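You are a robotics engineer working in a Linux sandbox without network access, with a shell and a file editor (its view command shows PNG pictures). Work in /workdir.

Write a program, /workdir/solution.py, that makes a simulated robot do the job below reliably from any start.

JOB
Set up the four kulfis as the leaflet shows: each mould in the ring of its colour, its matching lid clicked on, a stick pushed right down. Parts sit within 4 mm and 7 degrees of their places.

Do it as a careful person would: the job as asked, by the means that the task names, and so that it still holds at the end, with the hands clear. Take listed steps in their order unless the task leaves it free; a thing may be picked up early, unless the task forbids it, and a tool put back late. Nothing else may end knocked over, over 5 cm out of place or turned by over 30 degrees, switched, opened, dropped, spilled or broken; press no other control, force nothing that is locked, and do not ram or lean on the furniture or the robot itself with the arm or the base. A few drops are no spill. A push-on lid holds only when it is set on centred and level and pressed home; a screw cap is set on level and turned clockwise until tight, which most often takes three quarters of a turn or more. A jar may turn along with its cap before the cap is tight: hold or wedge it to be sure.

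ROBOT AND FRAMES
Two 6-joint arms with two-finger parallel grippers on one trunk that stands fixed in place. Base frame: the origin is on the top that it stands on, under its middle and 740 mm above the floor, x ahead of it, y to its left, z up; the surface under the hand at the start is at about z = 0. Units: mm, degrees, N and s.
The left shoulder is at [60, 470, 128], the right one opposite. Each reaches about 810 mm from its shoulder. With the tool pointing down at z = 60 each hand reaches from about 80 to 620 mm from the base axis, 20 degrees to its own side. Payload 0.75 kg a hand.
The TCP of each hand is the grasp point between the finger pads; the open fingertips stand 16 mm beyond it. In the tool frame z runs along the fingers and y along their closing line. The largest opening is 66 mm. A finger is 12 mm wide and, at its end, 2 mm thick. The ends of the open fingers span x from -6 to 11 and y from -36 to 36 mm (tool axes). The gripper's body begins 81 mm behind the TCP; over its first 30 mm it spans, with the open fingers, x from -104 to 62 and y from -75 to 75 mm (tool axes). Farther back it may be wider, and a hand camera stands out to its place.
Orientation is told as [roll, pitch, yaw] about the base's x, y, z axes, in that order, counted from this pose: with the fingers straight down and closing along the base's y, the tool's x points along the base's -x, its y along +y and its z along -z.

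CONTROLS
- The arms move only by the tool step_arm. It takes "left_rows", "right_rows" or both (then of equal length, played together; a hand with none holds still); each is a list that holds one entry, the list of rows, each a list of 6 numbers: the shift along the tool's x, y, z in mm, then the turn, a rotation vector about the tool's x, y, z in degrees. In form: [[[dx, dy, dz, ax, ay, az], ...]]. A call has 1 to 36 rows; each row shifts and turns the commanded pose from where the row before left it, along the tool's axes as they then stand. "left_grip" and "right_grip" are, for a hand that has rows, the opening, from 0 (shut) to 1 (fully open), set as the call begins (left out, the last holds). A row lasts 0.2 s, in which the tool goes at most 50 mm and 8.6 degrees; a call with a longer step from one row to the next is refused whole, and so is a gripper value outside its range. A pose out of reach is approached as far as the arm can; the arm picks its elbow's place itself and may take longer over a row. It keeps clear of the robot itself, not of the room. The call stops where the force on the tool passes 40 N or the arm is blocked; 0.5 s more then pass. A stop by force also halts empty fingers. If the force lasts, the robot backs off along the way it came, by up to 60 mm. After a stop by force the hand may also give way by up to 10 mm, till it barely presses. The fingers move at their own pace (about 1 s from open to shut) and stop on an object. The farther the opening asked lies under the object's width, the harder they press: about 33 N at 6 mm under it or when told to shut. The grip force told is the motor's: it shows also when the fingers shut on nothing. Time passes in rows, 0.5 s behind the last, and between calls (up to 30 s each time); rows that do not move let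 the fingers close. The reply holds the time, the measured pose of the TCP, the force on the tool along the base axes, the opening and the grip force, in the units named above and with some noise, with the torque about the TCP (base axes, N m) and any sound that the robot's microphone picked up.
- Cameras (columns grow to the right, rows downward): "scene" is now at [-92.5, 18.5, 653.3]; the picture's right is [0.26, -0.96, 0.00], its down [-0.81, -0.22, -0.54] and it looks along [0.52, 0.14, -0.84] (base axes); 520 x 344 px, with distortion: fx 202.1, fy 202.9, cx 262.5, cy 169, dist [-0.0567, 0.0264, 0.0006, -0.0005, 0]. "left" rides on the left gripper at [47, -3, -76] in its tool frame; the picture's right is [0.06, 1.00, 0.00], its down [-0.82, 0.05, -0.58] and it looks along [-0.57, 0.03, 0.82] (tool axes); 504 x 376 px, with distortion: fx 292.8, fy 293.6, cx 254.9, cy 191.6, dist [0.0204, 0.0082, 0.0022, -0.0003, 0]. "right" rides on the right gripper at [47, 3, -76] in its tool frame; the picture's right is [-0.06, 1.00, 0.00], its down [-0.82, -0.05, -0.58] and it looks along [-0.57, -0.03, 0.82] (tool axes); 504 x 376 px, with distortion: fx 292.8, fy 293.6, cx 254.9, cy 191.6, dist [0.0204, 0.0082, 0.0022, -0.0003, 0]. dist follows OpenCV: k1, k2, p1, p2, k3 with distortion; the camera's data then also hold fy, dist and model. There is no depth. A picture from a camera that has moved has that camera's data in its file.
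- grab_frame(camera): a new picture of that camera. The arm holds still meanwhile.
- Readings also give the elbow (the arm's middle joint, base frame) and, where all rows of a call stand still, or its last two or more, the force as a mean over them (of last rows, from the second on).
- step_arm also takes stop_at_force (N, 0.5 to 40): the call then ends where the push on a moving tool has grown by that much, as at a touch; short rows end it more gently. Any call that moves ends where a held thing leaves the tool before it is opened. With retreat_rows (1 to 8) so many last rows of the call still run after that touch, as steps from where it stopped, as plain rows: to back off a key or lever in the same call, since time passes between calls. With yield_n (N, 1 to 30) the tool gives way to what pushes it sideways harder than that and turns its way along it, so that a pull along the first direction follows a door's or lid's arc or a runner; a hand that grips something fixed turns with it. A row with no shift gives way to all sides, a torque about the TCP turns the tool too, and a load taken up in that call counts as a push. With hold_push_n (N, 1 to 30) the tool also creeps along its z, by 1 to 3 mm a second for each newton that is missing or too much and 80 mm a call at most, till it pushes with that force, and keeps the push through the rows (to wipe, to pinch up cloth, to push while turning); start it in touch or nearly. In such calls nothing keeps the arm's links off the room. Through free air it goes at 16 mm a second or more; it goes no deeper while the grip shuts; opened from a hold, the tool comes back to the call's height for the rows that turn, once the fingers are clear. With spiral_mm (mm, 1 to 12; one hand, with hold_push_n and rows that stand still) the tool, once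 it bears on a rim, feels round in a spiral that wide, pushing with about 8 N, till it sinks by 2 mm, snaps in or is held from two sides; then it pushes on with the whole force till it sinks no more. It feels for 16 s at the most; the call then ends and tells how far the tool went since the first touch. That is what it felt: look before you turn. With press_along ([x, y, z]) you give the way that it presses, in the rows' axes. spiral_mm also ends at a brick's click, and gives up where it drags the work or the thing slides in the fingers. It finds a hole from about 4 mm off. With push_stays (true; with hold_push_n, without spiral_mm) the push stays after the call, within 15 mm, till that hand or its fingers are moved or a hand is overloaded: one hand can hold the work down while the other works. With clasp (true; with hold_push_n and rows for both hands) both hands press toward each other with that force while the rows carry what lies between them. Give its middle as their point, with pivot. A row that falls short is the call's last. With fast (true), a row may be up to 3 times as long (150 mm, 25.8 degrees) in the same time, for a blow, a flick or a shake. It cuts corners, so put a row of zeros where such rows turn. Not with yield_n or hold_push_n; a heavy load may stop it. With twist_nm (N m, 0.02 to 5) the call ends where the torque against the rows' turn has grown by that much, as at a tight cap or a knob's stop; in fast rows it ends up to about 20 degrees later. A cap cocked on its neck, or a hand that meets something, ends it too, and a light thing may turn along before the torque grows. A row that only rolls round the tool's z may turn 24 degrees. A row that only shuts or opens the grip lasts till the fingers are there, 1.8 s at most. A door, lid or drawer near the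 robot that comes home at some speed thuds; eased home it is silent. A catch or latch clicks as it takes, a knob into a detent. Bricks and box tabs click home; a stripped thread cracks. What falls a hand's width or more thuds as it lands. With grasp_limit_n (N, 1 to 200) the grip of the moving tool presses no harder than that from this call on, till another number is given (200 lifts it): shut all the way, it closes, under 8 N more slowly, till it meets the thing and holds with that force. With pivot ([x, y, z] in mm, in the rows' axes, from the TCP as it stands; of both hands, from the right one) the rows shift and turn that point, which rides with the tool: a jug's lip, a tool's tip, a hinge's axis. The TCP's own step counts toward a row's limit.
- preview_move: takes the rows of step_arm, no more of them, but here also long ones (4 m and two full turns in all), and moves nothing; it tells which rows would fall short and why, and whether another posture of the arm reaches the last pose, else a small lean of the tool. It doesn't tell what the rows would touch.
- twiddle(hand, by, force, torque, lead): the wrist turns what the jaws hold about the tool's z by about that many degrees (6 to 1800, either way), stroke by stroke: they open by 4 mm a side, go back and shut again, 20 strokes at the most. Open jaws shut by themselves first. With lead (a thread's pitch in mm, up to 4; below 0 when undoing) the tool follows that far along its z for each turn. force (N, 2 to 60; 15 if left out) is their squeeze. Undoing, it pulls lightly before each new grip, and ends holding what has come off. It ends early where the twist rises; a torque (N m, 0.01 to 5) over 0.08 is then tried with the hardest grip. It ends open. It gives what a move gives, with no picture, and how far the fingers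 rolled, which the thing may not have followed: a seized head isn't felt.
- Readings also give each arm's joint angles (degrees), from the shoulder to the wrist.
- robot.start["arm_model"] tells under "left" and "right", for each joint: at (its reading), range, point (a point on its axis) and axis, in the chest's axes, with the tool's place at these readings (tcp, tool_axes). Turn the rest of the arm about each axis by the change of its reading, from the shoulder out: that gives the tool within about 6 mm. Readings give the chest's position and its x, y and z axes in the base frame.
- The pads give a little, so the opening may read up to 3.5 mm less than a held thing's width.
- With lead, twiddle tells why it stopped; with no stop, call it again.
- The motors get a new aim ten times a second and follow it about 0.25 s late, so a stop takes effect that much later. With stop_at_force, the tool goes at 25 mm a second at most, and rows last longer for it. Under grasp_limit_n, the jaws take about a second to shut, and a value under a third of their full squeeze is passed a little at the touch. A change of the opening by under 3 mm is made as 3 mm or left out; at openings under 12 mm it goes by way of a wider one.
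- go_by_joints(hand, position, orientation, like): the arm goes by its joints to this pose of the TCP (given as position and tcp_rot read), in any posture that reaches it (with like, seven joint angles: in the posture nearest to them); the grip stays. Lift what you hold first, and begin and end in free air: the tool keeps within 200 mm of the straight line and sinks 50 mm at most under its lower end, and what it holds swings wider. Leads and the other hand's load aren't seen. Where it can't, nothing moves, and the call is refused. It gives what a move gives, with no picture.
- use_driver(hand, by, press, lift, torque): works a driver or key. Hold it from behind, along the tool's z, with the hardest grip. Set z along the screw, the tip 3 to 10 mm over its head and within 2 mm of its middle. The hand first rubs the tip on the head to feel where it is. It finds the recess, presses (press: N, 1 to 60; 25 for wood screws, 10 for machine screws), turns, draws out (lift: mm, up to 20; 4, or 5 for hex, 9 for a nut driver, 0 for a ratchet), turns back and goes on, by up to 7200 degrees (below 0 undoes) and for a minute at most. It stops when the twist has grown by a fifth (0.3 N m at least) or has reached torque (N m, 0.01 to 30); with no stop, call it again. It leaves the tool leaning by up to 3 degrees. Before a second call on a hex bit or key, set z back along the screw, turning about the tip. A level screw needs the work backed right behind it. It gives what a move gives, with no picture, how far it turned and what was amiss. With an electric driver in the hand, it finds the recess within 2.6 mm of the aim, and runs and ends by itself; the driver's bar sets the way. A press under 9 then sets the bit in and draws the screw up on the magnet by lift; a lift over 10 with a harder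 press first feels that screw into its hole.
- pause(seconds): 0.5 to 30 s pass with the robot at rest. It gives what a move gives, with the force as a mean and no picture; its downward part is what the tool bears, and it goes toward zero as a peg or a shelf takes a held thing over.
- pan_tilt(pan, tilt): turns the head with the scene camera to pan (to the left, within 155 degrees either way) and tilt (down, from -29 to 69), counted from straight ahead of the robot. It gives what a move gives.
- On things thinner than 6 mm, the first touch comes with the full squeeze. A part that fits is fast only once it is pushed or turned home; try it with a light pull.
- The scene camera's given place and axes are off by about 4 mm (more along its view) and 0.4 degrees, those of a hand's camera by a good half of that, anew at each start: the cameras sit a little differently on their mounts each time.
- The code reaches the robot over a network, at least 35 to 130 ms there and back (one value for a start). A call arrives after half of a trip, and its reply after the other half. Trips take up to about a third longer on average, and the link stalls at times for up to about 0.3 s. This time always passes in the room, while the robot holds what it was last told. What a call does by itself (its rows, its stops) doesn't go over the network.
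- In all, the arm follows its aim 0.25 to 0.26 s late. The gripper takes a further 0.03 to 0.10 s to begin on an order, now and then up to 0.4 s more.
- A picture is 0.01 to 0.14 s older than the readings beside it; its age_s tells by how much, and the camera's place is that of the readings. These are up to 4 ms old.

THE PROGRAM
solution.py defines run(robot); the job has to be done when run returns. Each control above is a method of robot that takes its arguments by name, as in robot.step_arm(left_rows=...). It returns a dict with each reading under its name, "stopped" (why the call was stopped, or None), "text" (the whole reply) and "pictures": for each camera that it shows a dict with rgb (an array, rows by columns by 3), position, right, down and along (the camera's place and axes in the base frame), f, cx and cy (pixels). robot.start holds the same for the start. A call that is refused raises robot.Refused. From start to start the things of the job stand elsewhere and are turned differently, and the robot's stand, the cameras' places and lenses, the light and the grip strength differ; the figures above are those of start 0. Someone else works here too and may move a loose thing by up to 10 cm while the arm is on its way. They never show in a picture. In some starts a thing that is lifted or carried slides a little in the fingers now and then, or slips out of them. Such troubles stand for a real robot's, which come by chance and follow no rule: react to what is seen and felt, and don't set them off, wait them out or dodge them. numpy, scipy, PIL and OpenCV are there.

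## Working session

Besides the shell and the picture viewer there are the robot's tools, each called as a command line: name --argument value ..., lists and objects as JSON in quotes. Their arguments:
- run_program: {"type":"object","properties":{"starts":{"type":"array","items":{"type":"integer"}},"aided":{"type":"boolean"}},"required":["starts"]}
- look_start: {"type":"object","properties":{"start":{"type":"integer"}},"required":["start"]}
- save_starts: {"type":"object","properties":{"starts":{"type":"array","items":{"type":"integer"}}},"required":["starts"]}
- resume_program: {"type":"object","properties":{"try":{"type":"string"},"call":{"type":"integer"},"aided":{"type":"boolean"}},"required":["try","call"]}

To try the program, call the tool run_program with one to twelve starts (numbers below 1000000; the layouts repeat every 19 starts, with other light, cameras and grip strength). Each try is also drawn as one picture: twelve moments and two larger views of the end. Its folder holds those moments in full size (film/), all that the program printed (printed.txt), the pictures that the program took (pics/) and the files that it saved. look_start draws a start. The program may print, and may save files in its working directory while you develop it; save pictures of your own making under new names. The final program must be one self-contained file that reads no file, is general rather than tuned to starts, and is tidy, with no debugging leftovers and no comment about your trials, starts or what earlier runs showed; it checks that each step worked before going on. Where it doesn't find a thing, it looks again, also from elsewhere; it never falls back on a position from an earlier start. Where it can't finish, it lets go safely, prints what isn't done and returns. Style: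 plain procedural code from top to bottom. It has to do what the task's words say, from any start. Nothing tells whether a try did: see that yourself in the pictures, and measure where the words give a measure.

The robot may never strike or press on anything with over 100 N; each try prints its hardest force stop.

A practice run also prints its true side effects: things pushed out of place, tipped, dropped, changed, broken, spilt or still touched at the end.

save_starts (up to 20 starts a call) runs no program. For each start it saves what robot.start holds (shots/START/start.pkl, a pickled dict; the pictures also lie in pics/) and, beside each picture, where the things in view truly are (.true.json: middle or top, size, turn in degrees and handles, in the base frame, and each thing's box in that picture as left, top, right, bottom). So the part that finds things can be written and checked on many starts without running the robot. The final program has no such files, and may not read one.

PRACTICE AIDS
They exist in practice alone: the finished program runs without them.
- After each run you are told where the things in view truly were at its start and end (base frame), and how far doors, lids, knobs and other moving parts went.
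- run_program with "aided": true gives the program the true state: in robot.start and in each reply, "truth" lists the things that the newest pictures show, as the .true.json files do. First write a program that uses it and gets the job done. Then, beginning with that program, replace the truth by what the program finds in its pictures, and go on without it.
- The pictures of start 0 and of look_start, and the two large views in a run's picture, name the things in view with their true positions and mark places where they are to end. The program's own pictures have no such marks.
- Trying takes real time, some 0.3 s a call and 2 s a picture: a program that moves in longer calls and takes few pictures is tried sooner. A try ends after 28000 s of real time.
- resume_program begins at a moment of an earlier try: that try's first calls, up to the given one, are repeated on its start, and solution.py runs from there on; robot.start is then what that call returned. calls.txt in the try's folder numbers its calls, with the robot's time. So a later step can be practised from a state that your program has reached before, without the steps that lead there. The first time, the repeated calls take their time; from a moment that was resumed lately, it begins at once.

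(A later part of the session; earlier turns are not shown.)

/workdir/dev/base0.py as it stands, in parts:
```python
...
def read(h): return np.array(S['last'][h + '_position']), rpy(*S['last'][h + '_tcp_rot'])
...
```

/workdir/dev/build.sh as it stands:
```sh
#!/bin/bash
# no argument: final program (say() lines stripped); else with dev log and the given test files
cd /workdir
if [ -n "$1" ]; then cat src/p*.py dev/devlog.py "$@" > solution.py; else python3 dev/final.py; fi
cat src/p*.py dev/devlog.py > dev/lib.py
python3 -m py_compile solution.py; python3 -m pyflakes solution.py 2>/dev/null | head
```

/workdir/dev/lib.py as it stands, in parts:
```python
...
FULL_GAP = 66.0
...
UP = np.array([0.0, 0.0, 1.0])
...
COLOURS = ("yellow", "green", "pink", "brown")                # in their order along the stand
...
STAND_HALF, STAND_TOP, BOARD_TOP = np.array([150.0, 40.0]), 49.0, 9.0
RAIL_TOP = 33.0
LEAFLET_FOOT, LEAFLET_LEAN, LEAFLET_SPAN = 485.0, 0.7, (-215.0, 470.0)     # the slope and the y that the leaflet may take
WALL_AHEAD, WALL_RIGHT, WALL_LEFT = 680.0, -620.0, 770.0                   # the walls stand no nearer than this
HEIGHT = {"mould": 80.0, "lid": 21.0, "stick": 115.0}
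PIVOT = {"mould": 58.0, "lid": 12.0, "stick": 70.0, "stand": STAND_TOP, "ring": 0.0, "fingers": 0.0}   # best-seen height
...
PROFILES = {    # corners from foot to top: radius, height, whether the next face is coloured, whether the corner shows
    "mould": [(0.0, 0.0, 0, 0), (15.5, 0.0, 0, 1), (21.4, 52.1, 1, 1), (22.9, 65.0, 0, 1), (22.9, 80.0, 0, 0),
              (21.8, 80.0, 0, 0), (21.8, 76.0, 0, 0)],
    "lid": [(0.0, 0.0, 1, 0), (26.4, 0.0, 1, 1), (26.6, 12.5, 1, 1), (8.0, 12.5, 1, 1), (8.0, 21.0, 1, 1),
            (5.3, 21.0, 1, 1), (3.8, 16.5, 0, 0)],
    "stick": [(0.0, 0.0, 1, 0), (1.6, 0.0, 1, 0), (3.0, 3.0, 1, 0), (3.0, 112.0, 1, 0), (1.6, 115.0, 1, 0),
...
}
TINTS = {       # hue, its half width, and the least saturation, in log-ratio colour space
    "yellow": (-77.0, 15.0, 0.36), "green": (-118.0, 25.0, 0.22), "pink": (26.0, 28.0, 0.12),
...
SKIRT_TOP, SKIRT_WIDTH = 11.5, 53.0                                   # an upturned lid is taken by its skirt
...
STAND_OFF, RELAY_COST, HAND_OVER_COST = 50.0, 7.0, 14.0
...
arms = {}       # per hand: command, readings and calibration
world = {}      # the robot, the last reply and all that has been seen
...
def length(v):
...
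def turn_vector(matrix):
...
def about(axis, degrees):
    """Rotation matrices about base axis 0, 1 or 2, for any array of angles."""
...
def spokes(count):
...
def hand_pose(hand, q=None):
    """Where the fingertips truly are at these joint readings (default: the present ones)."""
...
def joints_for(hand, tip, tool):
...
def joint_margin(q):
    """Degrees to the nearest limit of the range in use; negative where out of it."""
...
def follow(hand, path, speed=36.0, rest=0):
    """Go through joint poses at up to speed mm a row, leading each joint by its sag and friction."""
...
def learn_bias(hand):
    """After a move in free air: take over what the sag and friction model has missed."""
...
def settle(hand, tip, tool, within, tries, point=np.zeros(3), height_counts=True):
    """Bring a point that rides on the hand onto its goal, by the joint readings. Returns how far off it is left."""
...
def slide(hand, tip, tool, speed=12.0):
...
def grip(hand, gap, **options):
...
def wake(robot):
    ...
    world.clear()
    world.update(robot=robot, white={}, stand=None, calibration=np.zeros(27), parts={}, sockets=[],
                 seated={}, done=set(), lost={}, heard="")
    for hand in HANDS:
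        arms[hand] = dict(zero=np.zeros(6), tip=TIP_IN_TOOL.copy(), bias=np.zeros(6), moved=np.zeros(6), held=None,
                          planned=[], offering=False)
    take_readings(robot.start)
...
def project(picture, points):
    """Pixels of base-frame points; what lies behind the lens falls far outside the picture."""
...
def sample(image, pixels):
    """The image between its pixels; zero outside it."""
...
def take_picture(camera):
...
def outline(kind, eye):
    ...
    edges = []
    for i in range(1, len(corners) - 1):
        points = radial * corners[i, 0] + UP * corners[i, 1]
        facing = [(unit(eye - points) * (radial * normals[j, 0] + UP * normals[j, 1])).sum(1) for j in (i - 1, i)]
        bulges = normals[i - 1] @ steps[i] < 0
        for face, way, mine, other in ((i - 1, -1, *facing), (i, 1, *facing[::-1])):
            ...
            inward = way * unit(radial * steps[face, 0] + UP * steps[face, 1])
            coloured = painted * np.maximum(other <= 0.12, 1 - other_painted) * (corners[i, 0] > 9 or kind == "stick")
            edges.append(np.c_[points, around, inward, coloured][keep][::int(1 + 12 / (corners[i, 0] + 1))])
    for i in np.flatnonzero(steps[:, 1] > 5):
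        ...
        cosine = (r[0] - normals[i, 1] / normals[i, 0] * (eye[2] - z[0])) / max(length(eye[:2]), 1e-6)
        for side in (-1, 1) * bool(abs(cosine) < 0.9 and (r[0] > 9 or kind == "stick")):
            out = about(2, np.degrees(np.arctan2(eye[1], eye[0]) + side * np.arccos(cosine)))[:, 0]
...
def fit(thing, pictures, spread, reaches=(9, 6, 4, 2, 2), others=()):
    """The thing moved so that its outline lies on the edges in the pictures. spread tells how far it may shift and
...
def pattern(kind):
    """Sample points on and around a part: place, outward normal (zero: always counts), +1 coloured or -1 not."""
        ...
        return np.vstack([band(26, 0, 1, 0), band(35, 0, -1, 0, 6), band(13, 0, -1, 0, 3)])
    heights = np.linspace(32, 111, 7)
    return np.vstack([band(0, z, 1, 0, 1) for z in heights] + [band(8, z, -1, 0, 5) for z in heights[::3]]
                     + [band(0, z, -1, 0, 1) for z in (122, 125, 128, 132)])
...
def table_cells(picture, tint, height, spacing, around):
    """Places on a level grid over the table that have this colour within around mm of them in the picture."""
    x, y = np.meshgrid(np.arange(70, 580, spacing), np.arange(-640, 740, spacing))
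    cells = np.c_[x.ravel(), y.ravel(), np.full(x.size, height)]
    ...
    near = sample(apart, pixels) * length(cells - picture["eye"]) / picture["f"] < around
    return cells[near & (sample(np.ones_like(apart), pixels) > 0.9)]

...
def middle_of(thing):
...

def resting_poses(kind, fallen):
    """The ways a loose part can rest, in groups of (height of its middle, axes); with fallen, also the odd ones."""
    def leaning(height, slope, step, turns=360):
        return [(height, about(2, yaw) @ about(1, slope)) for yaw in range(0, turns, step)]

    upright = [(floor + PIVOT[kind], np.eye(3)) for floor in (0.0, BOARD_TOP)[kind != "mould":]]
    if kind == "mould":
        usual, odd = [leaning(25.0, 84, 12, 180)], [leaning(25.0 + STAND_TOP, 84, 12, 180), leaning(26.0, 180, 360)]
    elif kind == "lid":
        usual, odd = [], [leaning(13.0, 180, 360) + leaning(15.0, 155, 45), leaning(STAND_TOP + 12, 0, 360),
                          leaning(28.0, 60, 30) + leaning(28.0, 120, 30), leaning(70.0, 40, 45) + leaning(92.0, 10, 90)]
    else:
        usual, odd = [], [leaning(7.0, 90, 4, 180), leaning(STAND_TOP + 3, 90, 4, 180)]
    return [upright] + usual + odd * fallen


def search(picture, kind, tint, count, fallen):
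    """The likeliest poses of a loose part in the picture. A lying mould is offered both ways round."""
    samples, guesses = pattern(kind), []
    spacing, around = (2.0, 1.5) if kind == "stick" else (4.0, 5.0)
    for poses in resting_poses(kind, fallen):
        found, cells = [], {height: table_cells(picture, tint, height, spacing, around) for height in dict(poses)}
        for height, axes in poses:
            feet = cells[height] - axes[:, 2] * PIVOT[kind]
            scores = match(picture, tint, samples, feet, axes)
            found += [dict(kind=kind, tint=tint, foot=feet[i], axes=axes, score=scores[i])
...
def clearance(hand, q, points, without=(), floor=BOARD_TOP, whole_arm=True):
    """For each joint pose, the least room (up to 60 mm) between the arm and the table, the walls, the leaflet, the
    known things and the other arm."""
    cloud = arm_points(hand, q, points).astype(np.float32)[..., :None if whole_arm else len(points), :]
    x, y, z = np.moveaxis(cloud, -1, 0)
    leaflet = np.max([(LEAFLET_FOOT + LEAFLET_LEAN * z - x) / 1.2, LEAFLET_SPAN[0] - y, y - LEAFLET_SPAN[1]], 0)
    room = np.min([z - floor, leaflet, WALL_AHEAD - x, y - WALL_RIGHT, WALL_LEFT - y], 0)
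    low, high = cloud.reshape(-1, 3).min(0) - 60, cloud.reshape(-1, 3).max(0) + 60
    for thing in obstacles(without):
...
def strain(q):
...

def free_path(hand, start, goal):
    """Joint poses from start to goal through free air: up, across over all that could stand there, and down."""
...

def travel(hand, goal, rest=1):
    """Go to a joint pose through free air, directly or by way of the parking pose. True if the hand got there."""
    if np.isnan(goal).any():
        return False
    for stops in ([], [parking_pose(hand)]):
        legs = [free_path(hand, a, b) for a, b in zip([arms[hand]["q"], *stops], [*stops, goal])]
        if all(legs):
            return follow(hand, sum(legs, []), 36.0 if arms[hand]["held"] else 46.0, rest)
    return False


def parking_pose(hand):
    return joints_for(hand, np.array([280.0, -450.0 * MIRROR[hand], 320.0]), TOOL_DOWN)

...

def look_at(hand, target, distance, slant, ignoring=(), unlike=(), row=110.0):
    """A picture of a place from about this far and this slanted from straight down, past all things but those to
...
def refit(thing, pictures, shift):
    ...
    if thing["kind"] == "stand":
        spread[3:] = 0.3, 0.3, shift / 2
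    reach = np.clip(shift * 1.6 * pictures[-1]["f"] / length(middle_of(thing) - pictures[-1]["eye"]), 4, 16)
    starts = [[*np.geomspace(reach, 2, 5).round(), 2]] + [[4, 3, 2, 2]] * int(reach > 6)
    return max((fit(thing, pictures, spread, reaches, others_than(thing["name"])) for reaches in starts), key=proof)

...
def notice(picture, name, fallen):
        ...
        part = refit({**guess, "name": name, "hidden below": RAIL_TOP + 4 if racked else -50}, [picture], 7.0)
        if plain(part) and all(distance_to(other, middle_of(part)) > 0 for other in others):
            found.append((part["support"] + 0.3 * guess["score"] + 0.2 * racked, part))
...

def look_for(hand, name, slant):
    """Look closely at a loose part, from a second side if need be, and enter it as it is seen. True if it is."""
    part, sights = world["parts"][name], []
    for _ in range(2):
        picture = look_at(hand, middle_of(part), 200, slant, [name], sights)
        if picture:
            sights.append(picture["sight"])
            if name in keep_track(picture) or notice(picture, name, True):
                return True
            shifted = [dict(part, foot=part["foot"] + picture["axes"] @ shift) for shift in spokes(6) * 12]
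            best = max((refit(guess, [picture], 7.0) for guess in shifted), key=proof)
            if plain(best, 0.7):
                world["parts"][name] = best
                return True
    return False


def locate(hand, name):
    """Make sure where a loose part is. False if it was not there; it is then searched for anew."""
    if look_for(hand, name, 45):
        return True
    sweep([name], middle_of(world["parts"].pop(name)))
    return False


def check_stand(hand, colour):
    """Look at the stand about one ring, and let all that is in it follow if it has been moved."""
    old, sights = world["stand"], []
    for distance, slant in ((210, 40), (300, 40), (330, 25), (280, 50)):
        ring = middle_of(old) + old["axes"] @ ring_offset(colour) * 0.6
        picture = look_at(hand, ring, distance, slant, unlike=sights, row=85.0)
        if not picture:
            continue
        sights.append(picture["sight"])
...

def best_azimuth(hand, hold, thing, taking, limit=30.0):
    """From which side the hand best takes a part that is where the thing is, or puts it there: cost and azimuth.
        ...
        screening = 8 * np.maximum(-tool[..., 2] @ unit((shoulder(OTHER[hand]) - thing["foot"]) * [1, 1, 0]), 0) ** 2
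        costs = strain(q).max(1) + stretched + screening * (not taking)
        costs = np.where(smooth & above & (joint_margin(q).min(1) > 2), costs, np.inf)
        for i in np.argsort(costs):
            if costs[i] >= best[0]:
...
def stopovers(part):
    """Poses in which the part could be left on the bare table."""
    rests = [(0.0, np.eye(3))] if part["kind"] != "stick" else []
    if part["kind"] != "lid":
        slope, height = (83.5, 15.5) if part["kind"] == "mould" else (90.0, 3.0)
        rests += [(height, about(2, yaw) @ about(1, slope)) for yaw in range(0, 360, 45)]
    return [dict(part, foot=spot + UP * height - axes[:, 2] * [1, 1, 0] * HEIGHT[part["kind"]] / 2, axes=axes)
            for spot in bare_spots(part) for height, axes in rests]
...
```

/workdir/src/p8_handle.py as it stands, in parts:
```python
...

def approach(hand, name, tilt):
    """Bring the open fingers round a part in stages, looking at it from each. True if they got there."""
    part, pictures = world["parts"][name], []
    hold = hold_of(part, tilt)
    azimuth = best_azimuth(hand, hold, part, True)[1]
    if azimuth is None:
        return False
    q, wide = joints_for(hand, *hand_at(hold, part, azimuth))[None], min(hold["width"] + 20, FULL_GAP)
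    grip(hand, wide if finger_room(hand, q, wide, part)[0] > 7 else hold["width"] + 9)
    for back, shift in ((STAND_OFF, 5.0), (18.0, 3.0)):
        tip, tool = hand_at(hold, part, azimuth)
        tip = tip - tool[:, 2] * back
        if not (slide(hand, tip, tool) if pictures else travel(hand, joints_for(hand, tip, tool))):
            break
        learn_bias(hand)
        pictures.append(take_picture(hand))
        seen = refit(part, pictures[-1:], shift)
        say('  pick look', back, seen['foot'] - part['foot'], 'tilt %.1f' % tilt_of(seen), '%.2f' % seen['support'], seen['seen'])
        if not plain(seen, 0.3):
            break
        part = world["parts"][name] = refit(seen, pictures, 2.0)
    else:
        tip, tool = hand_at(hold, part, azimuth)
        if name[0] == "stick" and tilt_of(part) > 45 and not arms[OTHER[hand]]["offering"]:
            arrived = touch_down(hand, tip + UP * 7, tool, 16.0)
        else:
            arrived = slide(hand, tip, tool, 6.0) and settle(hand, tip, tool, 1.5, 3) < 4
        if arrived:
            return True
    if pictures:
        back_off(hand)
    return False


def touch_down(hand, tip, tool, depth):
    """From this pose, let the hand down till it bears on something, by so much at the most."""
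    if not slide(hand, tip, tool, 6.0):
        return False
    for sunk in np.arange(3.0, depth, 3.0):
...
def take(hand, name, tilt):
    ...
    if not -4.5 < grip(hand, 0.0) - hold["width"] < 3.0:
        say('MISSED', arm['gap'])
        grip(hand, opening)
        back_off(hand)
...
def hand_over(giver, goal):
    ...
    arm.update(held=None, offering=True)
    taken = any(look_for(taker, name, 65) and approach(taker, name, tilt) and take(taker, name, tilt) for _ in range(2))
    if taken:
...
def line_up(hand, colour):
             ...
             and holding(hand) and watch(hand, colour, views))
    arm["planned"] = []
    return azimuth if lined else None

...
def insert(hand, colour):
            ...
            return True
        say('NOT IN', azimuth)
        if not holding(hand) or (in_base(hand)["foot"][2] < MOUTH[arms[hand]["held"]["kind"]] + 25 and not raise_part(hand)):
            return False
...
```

View /workdir/v/a.png

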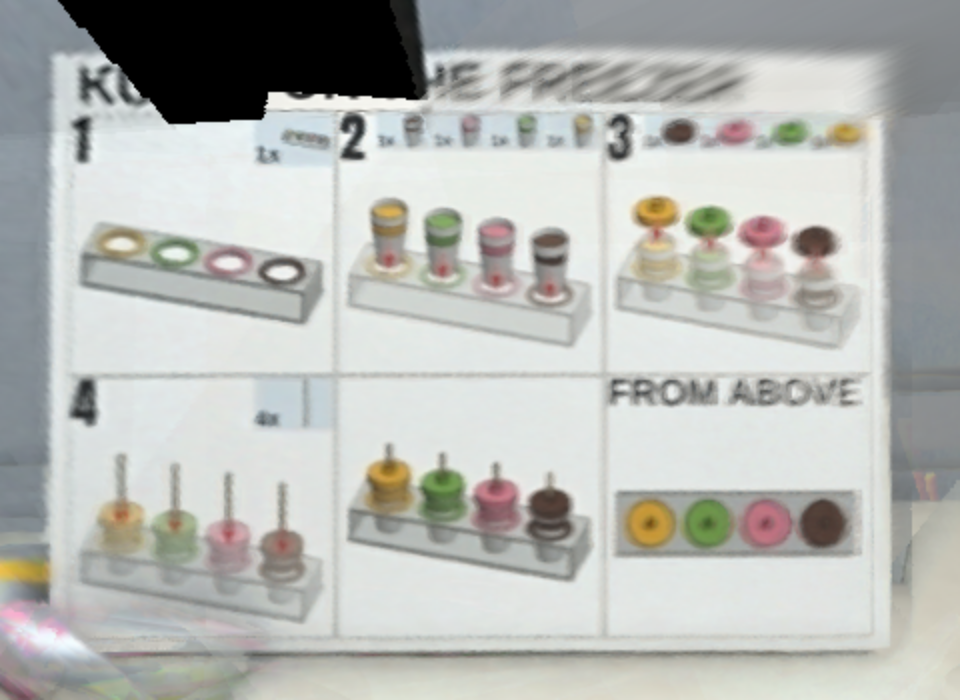

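```bash
cd /workdir && cat dev/sub.py && ./py - <<'E'
from sub import *
sub('p1','''    "lid": [(0.0, 0.0, 1, 0), (26.4, 0.0, 1, 1), (26.6, 12.5, 1, 1), (8.0, 12.5, 1, 1), (8.0, 21.0, 1, 1),
            (5.3, 21.0, 1, 1), (3.8, 16.5, 0, 0)],''','''    "lid": [(3.3, 12.0, 1, 0), (3.3, 8.5, 1, 1), (23.4, 8.5, 1, 1), (23.4, 0.0, 1, 1), (26.4, 0.0, 1, 1),
            (26.6, 12.5, 1, 1), (8.0, 12.5, 1, 1), (8.0, 21.0, 1, 1), (5.3, 21.0, 1, 1), (3.8, 16.5, 0, 0)],''')
sub('p1','''TINTS = { ''','''OUTSIDE = {"mould": 9.0, "lid": 25.0, "stick": -1.0}       # edges beyond this radius stand against the background
TINTS = { ''')
sub('p3','''(corners[i, 0] > 9 or kind == "stick")
''','''(corners[i, 0] > OUTSIDE[kind])
''')
sub('p3','''(r[0] > 9 or kind == "stick")''','''r[0] > OUTSIDE[kind]''')
E
dev/build.sh dev/t_full.py; cat > /tmp/a.py <<'E'
from off import *
ims=[]
data=[]
for run,fs,name in (('014_start15',[423,425,434,454,463],('lid','yellow')),('014_start17',[351,355,357,364,378,416],('lid','yellow'))):
    L=load(run)
    for i in fs:
        i=max(f for f in frames(L) if f<=i)
        p=pic(L,i); t=L[i+1]['parts'].get(name)
        if t is None: continue
        m=t['foot']+t['axes'][:,2]*6
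        g=dict(t,axes=about(1,180.),foot=m+UP*6)
        data.append((p,g))
base=list(PROFILES['lid'])
for r,d in ((23.4,8.5),(22.5,8.5),(24.2,8.5),(23.4,7),(23.4,10)):
    PROFILES['lid'][1:4]=[(3.3,d,1,1),(r,d,1,1),(r,0.0,1,1)]
    fs=[fit(g,[p],[7,7,7,7,7,7],(12,8,5,3,2,2)) for p,g in data]
    print(r,d,np.array([f['support'] for f in fs]),np.mean([f['support'] for f in fs]).round(3),[f['seen'] for f in fs])
    if not ims: ims=[draw(p,[f],3,55) for (p,g),f in zip(data,fs)]
mont(ims,'v/a.png',5,1)
E
./py /tmp/a.py; python3 - <<'E'
import json,glob
print([ (t['yaw'],t['centre'][:2]) for s in range(19) for t in json.load(open(glob.glob(f'/workdir/shots/{s}/**/*scene*.true.json',recursive=True)[0])) if 'leaf' in t['name']])
E
```

```text
def sub(f,a,b):
    f='/workdir/src/'+[x for x in __import__('os').listdir('/workdir/src') if x.startswith(f)][0]
    s=open(f).read(); assert s.count(a)==1,(f,s.count(a),a); open(f,'w').write(s.replace(a,b,1))
def func(f,name,text):
    """replace a whole top-level function"""
    import re
    f='/workdir/src/'+[x for x in __import__('os').listdir('/workdir/src') if x.startswith(f)][0]
    s=open(f).read(); m=re.search(r'^def %s\(.*?(?=^def |^# -----|^[A-Z_]+ = |\Z)'%name,s,re.S|re.M); assert m,name
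    t=text.strip('\n'); open(f,'w').write(s[:m.start()]+(t+'\n\n\n' if t else '')+s[m.end():])
23.4 8.5 [0.68 0.68 0.63 0.65 0.65 0.73 0.73 0.63 0.71 0.74 0.8 ] 0.695 [177, 181, 181, 180, 181, 177, 177, 160, 180, 180, 180]
22.5 8.5 [0.63 0.65 0.6  0.66 0.6  0.78 0.7  0.56 0.7  0.72 0.77] 0.671 [178, 181, 181, 179, 180, 177, 176, 163, 180, 180, 180]
24.2 8.5 [0.68 0.68 0.63 0.67 0.71 0.66 0.8  0.65 0.75 0.75 0.69] 0.696 [177, 181, 182, 180, 181, 178, 177, 160, 180, 180, 180]
23.4 7 [0.59 0.61 0.49 0.56 0.57 0.67 0.59 0.5  0.61 0.62 0.69] 0.589 [178, 181, 182, 180, 181, 177, 176, 160, 180, 180, 180]
23.4 10 [0.69 0.63 0.61 0.54 0.58 0.72 0.63 0.56 0.61 0.63 0.75] 0.631 [178, 180, 182, 179, 180, 177, 177, 161, 180, 179, 180]Traceback (most recent call last):
  File "<stdin>", line 2, in <module>
TypeError: string indices must be integers, not 'str'
```

View /workdir/v/a.png

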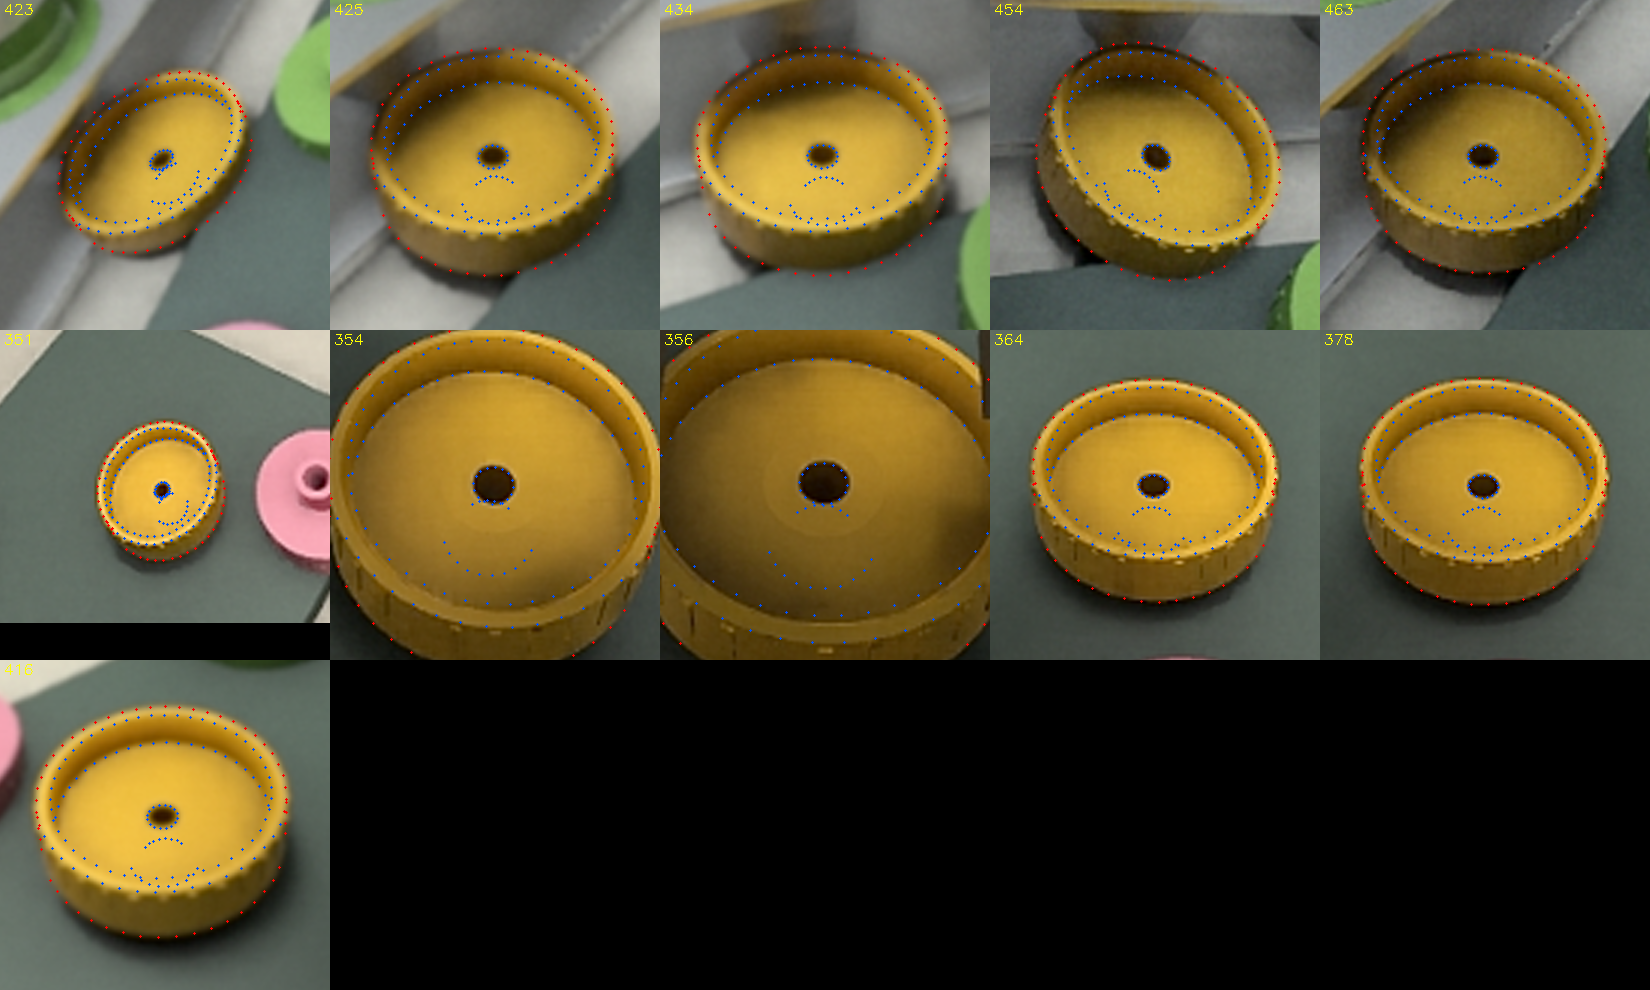

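```bash
cd /workdir && ./py - <<'E'
from sub import *
sub('p3','''    for i in range(1, len(corners) - 1):
        points = radial''','''    for i in range(1, len(corners) - 1):
        if corners[i, 0] < OUTSIDE[kind] and (corners[i, 1] > PIVOT[kind]) != (eye[2] > PIVOT[kind]):
            continue
        points = radial''')
sub('p1','(23.4, 8.5, 1, 1), (23.4, 0.0, 1, 1)','(23.8, 8.5, 1, 1), (23.8, 0.0, 1, 1)')
E
dev/build.sh dev/t_full.py; cat > /tmp/a.py <<'E'
from off import *
def both(p,t):
    m=t['foot']+t['axes'][:,2]*6; out=[]
    for ax in (np.eye(3),about(1,180.)):
        g=dict(t,axes=ax,foot=m-ax[:,2]*6)
        f=refit(g,[p],7.0)
        hole=f['foot']+f['axes'][:,2]*(19 if ax[2,2]>0 else 9)
        ring=hole+spokes(8)*14
        dark=sample(p['rgb'],project(p,hole+spokes(6)*1.5)).mean()/np.median(sample(p['rgb'],project(p,ring)).mean(-1))
        out+=[f['support'],dark]
    return np.array(out)
print('upturned: sup_up dark_up sup_down dark_down')
for run,fs,name in (('014_start15',[423,425,434,454,463],('lid','yellow')),('014_start17',[351,364,378,416],('lid','yellow')),('014_start3',[358,360],('lid','brown'))):
    L=load(run)
    for i in fs:
        i=max(f for f in frames(L) if f<=i); p=pic(L,i); t=L[i+1]['parts'].get(name)
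        if t is not None: print(run,i,both(p,t))
R=[]
for run in ('014_start15','014_start17','014_start3','014_start9','014_start10','014_start11'):
    L=load(run); txt=open(f'runs/{run}/log.txt').read()
    import re
    for m in re.finditer(r"#(\d+) t\d+ route \('lid', '(\w+)'\)",txt):
        i=int(m[1]); name=('lid',m[2])
        if L[i]['call']!='grab_frame': continue
        p=pic(L,i); t=L[i+1]['parts'].get(name); tr=p['truth'].get(name)
        if t is not None and tr is not None and tr['t']['tilt']<30 and not (run=='014_start10' and 410<i<482) and not (run=='014_start17' and 350<i<476):
            R.append((run,i,m[2],both(p,t)))
A=np.array([r[3] for r in R]); print(len(A),'upright: mean',A.mean(0),'min',A.min(0),'max',A.max(0))
print(np.sort(A[:,0]-A[:,2])[:8], np.sort(A[:,3]-A[:,1])[:8])
E
./py /tmp/a.py; python3 - <<'E'
import pickle,glob,json
f=glob.glob('/workdir/shots/0/**/*.true.json',recursive=True); print(f[:1]); d=json.load(open(f[0])); print(type(d), list(d)[:5])
E
```

```text
upturned: sup_up dark_up sup_down dark_down
014_start15 423 [0.7  1.17 0.72 0.24]
014_start15 425 [0.64 1.58 0.83 0.16]
014_start15 434 [0.58 1.19 0.78 0.18]
014_start15 454 [0.62 1.56 0.76 0.13]
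014_start15 463 [0.64 1.49 0.83 0.1 ]
014_start17 351 [0.71 1.06 0.7  0.14]
014_start17 364 [0.72 1.22 0.78 0.16]
014_start17 378 [0.73 1.22 0.81 0.15]
014_start17 416 [0.71 1.47 0.88 0.18]
014_start3 358 [0.65 1.07 0.69 0.56]
014_start3 360 [0.61 1.65 0.72 0.09]
42 upright: mean [0.88 0.26 0.56 0.56] min [0.76 0.05 0.47 0.16] max [0.94 0.48 0.62 0.82]
[0.22 0.26 0.27 0.27 0.28 0.28 0.29 0.29] [0.06 0.07 0.07 0.1  0.11 0.2  0.28 0.28]
['/workdir/shots/0/pics/000_scene.true.json']
<class 'dict'> ['time_s', 'things']
```

```bash
cd /workdir && ./py - <<'E'
from sub import *
sub('p1','''LEAFLET_FOOT, LEAFLET_LEAN, LEAFLET_SPAN = 485.0, 0.7, (-215.0, 470.0)     # the slope and the y that the leaflet may take
WALL_AHEAD, WALL_RIGHT, WALL_LEFT = 680.0, -620.0, 770.0                   # the walls stand no nearer than this
''','''LEAFLET_SLOPE, LEAFLET_HALF = 60.0, 222.0
LEAFLET_DISCS = [(68.5, -90.0 - 28.8 * i, 0.0) for i in range(4)]     # its lids from above: up the sheet, across it
WALL_AHEAD, WALL_RIGHT, WALL_LEFT = 680.0, -620.0, 770.0      # the walls stand no nearer than this
''')
sub('p3','''    heights = np.linspace(32, 111, 7)
''','''    if kind == "disc":
        return np.vstack([band(7, 0, 1, 0, 6), band(21, 0, -1, 0, 6)])
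    heights = np.linspace(32, 111, 7)
''')
sub('p3','''def resting_poses(''','''def search_leaflet(picture):
    """The middle of the leaflet's lower edge, found by the row of lids that it shows; and how well that agrees."""
    x, y = np.meshgrid(np.arange(400.0, 640.0, 3.0), np.arange(-300.0, 500.0, 3.0))
    feet, axes = np.c_[x.ravel(), y.ravel(), np.zeros(x.size)], about(1, -LEAFLET_SLOPE)
    scores = np.mean([match(picture, colour, pattern("disc"), feet + axes @ disc, axes)
                      for colour, disc in zip(COLOURS, LEAFLET_DISCS)], 0)
    return feet[scores.argmax()], scores.max()


def resting_poses(''')
E
dev/build.sh dev/t_full.py 2>&1 | head -3; cat > /tmp/a.py <<'E'
from off import *
import os
for run in sorted(os.listdir('runs')):
    if run<'012': continue
    L=load(run); p=L[0].get('overview')
    if p is None: continue
    t=[t for t in L[0]['r']['truth'] if 'leaf' in t['name']][0]
    t0=time.time(); f,s=search_leaflet(p)
    st=[t for t in L[0]['r']['truth'] if 'stand' in t['name']][0]
    s0=[e['stand'] for e in L[1:] if e['stand']][0]; s1=L[70]['stand']
    R=about(2,t['yaw']+90); true=np.array(t['centre'])*[1,1,0]+R@[-98,-133,0]+[0,133,0]
    print(run,t['yaw'],'err',(f-true)[:2],'%.2f'%s,'stand head',(s0['foot']-st['centre'])[:2],'calibrated',(s1['foot']-st['centre'])[:2],'%.1fs'%(time.time()-t0))
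E
./py /tmp/a.py
```

```text
012_start0 -91.0 err [15.31  4.27] 0.73 stand head [10.02  3.69] calibrated [-0.7  -2.62] 0.2s
012_start16 -91.0 err [7.31 1.27] 0.94 stand head [5.2  3.76] calibrated [ 2.77 -0.52] 0.2s
012_start7 -92.0 err [ 0.58 -4.5 ] 0.94 stand head [-1.71  0.37] calibrated [1.48 0.08] 0.2s
012_start8 -89.0 err [3.66 6.69] 0.92 stand head [1.   5.47] calibrated [-6.86  5.8 ] 0.2s
013_start0 -91.0 err [15.31  4.27] 0.76 stand head [10.02  3.69] calibrated [-0.46 -2.72] 0.2s
013_start1 -91.0 err [7.31 1.27] 0.95 stand head [5.59 2.29] calibrated [ 2.7  -0.15] 0.2s
013_start13 -90.0 err [6. 1.] 0.95 stand head [6.75 2.45] calibrated [-3.1   0.26] 0.2s
013_start16 -91.0 err [7.31 1.27] 0.95 stand head [5.59 2.29] calibrated [ 2.7  -0.15] 0.2s
013_start17 -92.0 err [ 3.58 -3.5 ] 0.98 stand head [ 4.58 -2.86] calibrated [-1.4  1.5] 0.1s
013_start18 -91.0 err [-3.69  1.27] 0.81 stand head [-1.09 -0.49] calibrated [ 1.55 -3.54] 0.1s
013_start2 -91.0 err [8.31 1.27] 0.73 stand head [4.47 2.08] calibrated [0.47 0.98] 0.1s
013_start3 -89.0 err [13.66 -6.31] 1.00 stand head [ 9.02 -3.26] calibrated [-3.9   0.72] 0.1s
013_start4 -90.0 err [ 2. -2.] 0.91 stand head [-1.46 -1.86] calibrated [0.03 0.77] 0.1s
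013_start5 -91.0 err [12.31  4.27] 0.97 stand head [6.88 3.16] calibrated [-0.61 -0.36] 0.1s
013_start7 -92.0 err [-2.42 -1.5 ] 0.93 stand head [-2.76  0.88] calibrated [ 1.41 -0.08] 0.1s
013_start8 -89.0 err [6.66 6.69] 0.93 stand head [1.   5.47] calibrated [-11.53  -0.39] 0.2s
014_start0 -91.0 err [15.31  4.27] 0.74 stand head [10.02  3.69] calibrated [-0.72 -2.89] 0.1s
014_start10 -90.0 err [ 12. -13.] 0.92 stand head [ 6.38 -8.49] calibrated [-0.   -4.33] 0.2s
014_start11 -92.0 err [0.58 5.5 ] 0.99 stand head [1.47 6.08] calibrated [ 0.53 -4.67] 0.2s
014_start15 -90.0 err [-1. -3.] 0.97 stand head [-0.93 -0.77] calibrated [-5.25 -1.14] 0.1s
014_start17 -92.0 err [ 3.58 -3.5 ] 0.98 stand head [ 4.58 -2.86] calibrated [-1.5   1.53] 0.2s
014_start3 -89.0 err [13.66 -6.31] 1.00 stand head [ 9.02 -3.26] calibrated [-3.95  0.59] 0.1s
014_start6 -92.0 err [  4.58 -10.5 ] 0.93 stand head [ 1.78 -4.36] calibrated [0.77 3.75] 0.1s
014_start9 -90.0 err [  5. -10.] 0.80 stand head [ 0.75 -5.91] calibrated [0.16 0.31] 0.2s
```

```bash
cd /workdir && cp -r src dev/old/src_014 && ./py - <<'E'
from sub import *
# --- state
sub('p2','''    world.update(robot=robot, white={}, stand=None, calibration=np.zeros(27), parts={}, sockets=[],
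                 seated={}, done=set(), lost={}, heard="")''','''    world.update(robot=robot, white={}, stand=None, calibration=np.zeros(27), parts={}, sockets=[], seated={},
                 done=set(), lost={}, goes={}, heard="", leaflet=KEEP_OUT)''')
sub('p2','planned=[], offering=False)','planned=[], offering=False, failed=[])')
sub('p1','LEAFLET_SLOPE, LEAFLET_HALF = 60.0, 222.0\n','''LEAFLET_SLOPE, LEAFLET_HALF = 60.0, 222.0
KEEP_OUT = dict(foot=np.array([470.0, 0.0, 0.0]), half=500.0)         # stands for the leaflet till that is seen
''')
# --- leaflet
sub('p3','''    """The middle of the leaflet's lower edge, found by the row of lids that it shows; and how well that agrees."""''',
 '''    """The leaflet, found by the row of lids that it shows; its foot is the middle of its lower edge."""''')
sub('p3','''    return feet[scores.argmax()], scores.max()
''','''    return dict(foot=feet[scores.argmax()], half=LEAFLET_HALF) if scores.max() > 0.5 else KEEP_OUT


def leaflet_room(points):
    """How far points lie before or beside the leaflet."""
    leaflet = world["leaflet"]
    p = points - leaflet["foot"]
    return np.maximum(p @ about(1, -LEAFLET_SLOPE)[:, 2] - 3, np.abs(p[..., 1]) - leaflet["half"])
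''')
sub('p3','np.arange(70, 580, spacing)','np.arange(70, 660, spacing)')
sub('p3','''    return cells[near & (sample(np.ones_like(apart), pixels) > 0.9)]''','''    behind = (leaflet_room(cells) < -10) & (world["leaflet"] is not KEEP_OUT)
    return cells[near & ~behind & (sample(np.ones_like(apart), pixels) > 0.9)]''')
sub('p4','''    leaflet = np.max([(LEAFLET_FOOT + LEAFLET_LEAN * z - x) / 1.2, LEAFLET_SPAN[0] - y, y - LEAFLET_SPAN[1]], 0)
    room = np.min([z - floor, leaflet, WALL_AHEAD - x, y - WALL_RIGHT, WALL_LEFT - y], 0)
''','''    leaflet = leaflet_room(cloud) + 12 * (not whole_arm)
    room = np.min([z - floor, leaflet, WALL_AHEAD - x, y - WALL_RIGHT, WALL_LEFT - y], 0)
''')
sub('p4','''    known things and the other arm."""''','''    known things and the other arm. Without whole_arm only the given points count, and they may brush the leaflet."""''')
# --- resting poses
func('p3','resting_poses','''
def resting_poses(kind, fallen):
    """The ways a loose part can rest, in groups of (height of its middle, axes): those on the table and those on the
    stand. Only a fallen part has the odd ones."""
    def leaning(height, slope, step, turns=360):
        return [(height, about(2, yaw) @ about(1, slope)) for yaw in range(0, turns, step)]

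    usual = [[(floor + PIVOT[kind], np.eye(3)) for floor in (0.0, BOARD_TOP)[kind != "mould":]]]
    if kind == "mould":
        usual.append(leaning(25.0, 84, 12, 180))
        odd, on_stand = [leaning(26.0, 180, 360)], [leaning(25.0 + STAND_TOP, 84, 12, 180), leaning(100.0, 0, 360)]
    elif kind == "lid":
        odd = [leaning(13.0, 180, 360) + leaning(15.0, 155, 45), leaning(28.0, 60, 30) + leaning(28.0, 120, 30)]
        on_stand = [leaning(STAND_TOP + 12, 0, 360), leaning(70.0, 40, 45) + leaning(92.0, 10, 90)]
    else:
        odd, on_stand = [leaning(6.0, 90, 4, 180)], [leaning(STAND_TOP + 3, 90, 4, 180)]
    return usual + odd * fallen, on_stand * fallen
''')
sub('p3','''    for poses in resting_poses(kind, fallen):
        found, cells = [], {height: table_cells(picture, tint, height, spacing, around) for height in dict(poses)}
        for height, axes in poses:
            feet = cells[height] - axes[:, 2] * PIVOT[kind]
''','''    on_table, on_stand = resting_poses(kind, fallen)
    for poses, within in [(poses, np.inf) for poses in on_table] + [(poses, 10.0) for poses in on_stand]:
        found, cells = [], {height: table_cells(picture, tint, height, spacing, around) for height in dict(poses)}
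        for height, axes in poses:
            feet = cells[height][distance_to(world["stand"], cells[height] * [1, 1, 0]) < within] - axes[:, 2] * PIVOT[kind]
''')
# --- travel
func('p4','free_path','''
def free_path(hand, start, goal, room=18.0):
    """Joint poses from start to goal through free air: up, across over all that could stand there, and down."""
    arm = arms[hand]
    points = hand_points(arm["gap"], arm["held"])
    needed = min(room, clearance(hand, np.array([start, goal]), points).min() - 3)
    short = length(arm_points(hand, start, points) - arm_points(hand, goal, points))[:200].max() < 70
    for height in (0,) * int(short) + (105,) * bool(world["sockets"]) + (140, 180, 230, 290) + (0,) * (room < 10):
        over = [lifted(hand, q, points, height) for q in (start, goal)]
        legs = [np.linspace(a, b, int(np.abs(b - a).max() / 2) + 2) for a, b in zip([start, *over], [*over, goal])]
        lowest = arm_points(hand, legs[1], points)[..., 2].min()
        if clearance(hand, np.vstack(legs), points).min() >= needed and lowest > min(height - 12, 100):
            return [q for q, before in zip([*over, goal], [start, *over]) if np.abs(q - before).max() > 0.01] or [goal]
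    return None
''')
func('p4','travel','''
def travel(hand, goal, rest=1):
    """Go to a joint pose through free air, directly or by way of the parking pose. True if the hand got there."""
    if np.isnan(goal).any():
        return False
    start, parking = arms[hand]["q"], parking_pose(hand)
    path = free_path(hand, start, goal)
    if not path:
        onward = free_path(hand, parking, goal)
        out = onward and (free_path(hand, start, parking) or free_path(hand, start, parking, 7.0))
        path = out and out + onward
    return bool(path) and follow(hand, path, 36.0 if arms[hand]["held"] else 46.0, rest)
''')
# --- finding
sub('p6','''def look_at(''','''def lies_flat(thing):
    """Whether this is a stick that has fallen over."""
    return thing["kind"] == "stick" and tilt_of(thing) > 45 and middle_of(thing)[2] < STAND_TOP + 20


def look_at(''')
sub('p6','''        spread[3:] = 0.3, 0.3, shift / 2
''','''        spread[3:] = 0.3, 0.3, shift / 2
    elif lies_flat(thing):
        spread[2:5] = 0.2, 0.3, 0.3
''')
sub('p6','all(distance_to(other, middle_of(part)) > 0 for other in others)','all(distance_to(other, middle_of(part)) > 16 * racked for other in others)')
func('p6','look_for','''
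def look_for(hand, name, slant):
    """Look closely at a loose part, from a second side if need be, and enter it as it is seen. Returns the picture
    that shows it, or None."""
    part, sights = world["parts"][name], []
    for _ in range(2):
        picture = look_at(hand, middle_of(part), 200, slant, [name], sights)
        if picture:
            sights.append(picture["sight"])
            if name in keep_track(picture) or notice(picture, name, True):
                return picture
            shifted = [dict(part, foot=part["foot"] + picture["axes"] @ shift) for shift in spokes(6) * 12]
            best = max((refit(guess, [picture], 7.0) for guess in shifted), key=proof)
            if plain(best, 0.7):
                world["parts"][name] = best
                return picture
    return None
''')
func('p6','locate','''
def locate(hand, name):
    """Make sure where a loose part is, and which way up if it is a lid. False if it was not there; it is then
    searched for anew."""
    picture = look_for(hand, name, 45)
    if not picture:
        sweep([name], middle_of(world["parts"].pop(name)))
        return False
    if name[0] == "lid":
        lid = world["parts"][name]
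        turned = dict(lid, foot=lid["foot"] + lid["axes"][:, 2] * SKIRT_TOP, axes=lid["axes"] * [-1, 1, -1])
        ways = [lid, refit(turned, [picture], 7.0)]
        say('  ways', [(round(tilt_of(w)), round(w['support'], 2), w['seen']) for w in ways])
        world["parts"][name] = max(ways, key=lambda way: way["support"] + 0.11 * (tilt_of(way) > 90))
    return True
''')
# --- grasps
sub('p7','''        costs = strain(q).max(1) + stretched + screening * (not taking)
        costs = np.where(smooth & above & (joint_margin(q).min(1) > 2), costs, np.inf)
''','''        costs = strain(q).max(1) + stretched + screening * (not taking) + failed_near(hand, tip, tool)
        level = np.abs(tool[:, 2, 1]) < (0.07 if lies_flat(thing) else np.inf)
        costs = np.where(smooth & above & level & (joint_margin(q).min(1) > 2), costs, np.inf)
''')
sub('p7','''def best_azimuth(''','''def failed_near(hand, tip, tool):
    """A cost for hand poses like those in which this hand has had no luck."""
    return sum(5 * np.exp(-(length(tip - place) / 35) ** 2 - (length(turn_vector(tool @ axes.T)) / 35) ** 2)
               for place, axes in arms[hand]["failed"])


def best_azimuth(''')
sub('p7','''    rests = [(0.0, np.eye(3))] if part["kind"] != "stick" else []
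    if part["kind"] != "lid":
''','''    rests = [(0.0, np.eye(3))] if part["kind"] != "stick" else []
    if part["kind"] == "lid":
        rests.append((HEIGHT["lid"], about(1, 180)))
    else:
''')
func('p8','approach','''
def approach(hand, name, tilt):
    """Bring the open fingers round a part in stages, looking at it from each. True if they got there."""
    part, pictures = world["parts"][name], []
    hold = hold_of(part, tilt)
    azimuth = best_azimuth(hand, hold, part, True)[1]
    if azimuth is None:
        return False
    q, wide = joints_for(hand, *hand_at(hold, part, azimuth))[None], min(hold["width"] + 20, FULL_GAP)
    grip(hand, wide if not lies_flat(part) and finger_room(hand, q, wide, part)[0] > 7 else hold["width"] + 9)
    for back, shift in ((STAND_OFF, 5.0), (18.0, 3.0)):
        tip, tool = hand_at(hold, part, azimuth)
        tip = tip - tool[:, 2] * back
        if not (slide(hand, tip, tool) if pictures else travel(hand, joints_for(hand, tip, tool))):
            break
        learn_bias(hand)
        pictures.append(take_picture(hand))
        seen = refit(part, pictures[-1:], shift)
        say('  pick look', back, seen['foot'] - part['foot'], 'tilt %.1f' % tilt_of(seen), '%.2f' % seen['support'], seen['seen'])
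        if not plain(seen, 0.3):
            break
        part = world["parts"][name] = refit(seen, pictures, 2.0)
    else:
        tip, tool = hand_at(hold, part, azimuth)
        if lies_flat(part):
            above = tip - tool[:, 2] * 10
            arrived = slide(hand, above, tool, 6.0) and settle(hand, above, tool, 1.2, 3) < 4
            arrived = arrived and touch_down(hand, tip - tool[:, 2] * 6, tool, 22.0)
        else:
            arrived = slide(hand, tip, tool, 6.0) and settle(hand, tip, tool, 1.5, 3) < 4
        if arrived:
            return True
    say('NO APPROACH', len(pictures))
    arms[hand]["failed"].append(hand_at(hold, part, azimuth))
    if pictures:
        back_off(hand)
    return False
''')
sub('p8','''        say('MISSED', arm['gap'])
''','''        say('MISSED', arm['gap'], hand_pose(hand)[0])
        arm["failed"].append(hand_pose(hand))
''')
sub('p8','''        say('NOT IN', azimuth)
        if not holding(hand) or (in_base''','''        say('NOT IN', azimuth)
        if not holding(hand) or (in_base''')
sub('p8','''    arm["planned"] = []
    return azimuth if lined else None''','''    arm["planned"] = []
    return azimuth if lined else None''')
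E
grep -n "def line_up" -A14 src/p8_handle.py | head -20
```

```text
190:def line_up(hand, colour):
191-    """Bring the held part just over its seat and true it up there by the other hand's camera. Returns the azimuth."""
192-    arm, kind = arms[hand], arms[hand]["held"]["kind"]
193-    goal, mouth, views = seat(arm["held"]["name"], colour), MOUTH[kind], []
194-    azimuth = best_azimuth(hand, arm["held"], goal, False)[1]
195-    if azimuth is None or not travel(hand, joints_for(hand, *pose_over(hand, goal, azimuth, mouth + 36))):
196-        return None
197-    arm["planned"] = [joints_for(hand, *pose_over(hand, goal, azimuth, z)) for z in np.linspace(HOME[kind], mouth, 4)]
198-    lined = (holding(hand) and watch(hand, colour, views) and slide(hand, *pose_over(hand, goal, azimuth, mouth + 14))
199-             and holding(hand) and watch(hand, colour, views))
200-    arm["planned"] = []
201-    return azimuth if lined else None
202-
203-
204-def lower(hand, colour, azimuth):
```

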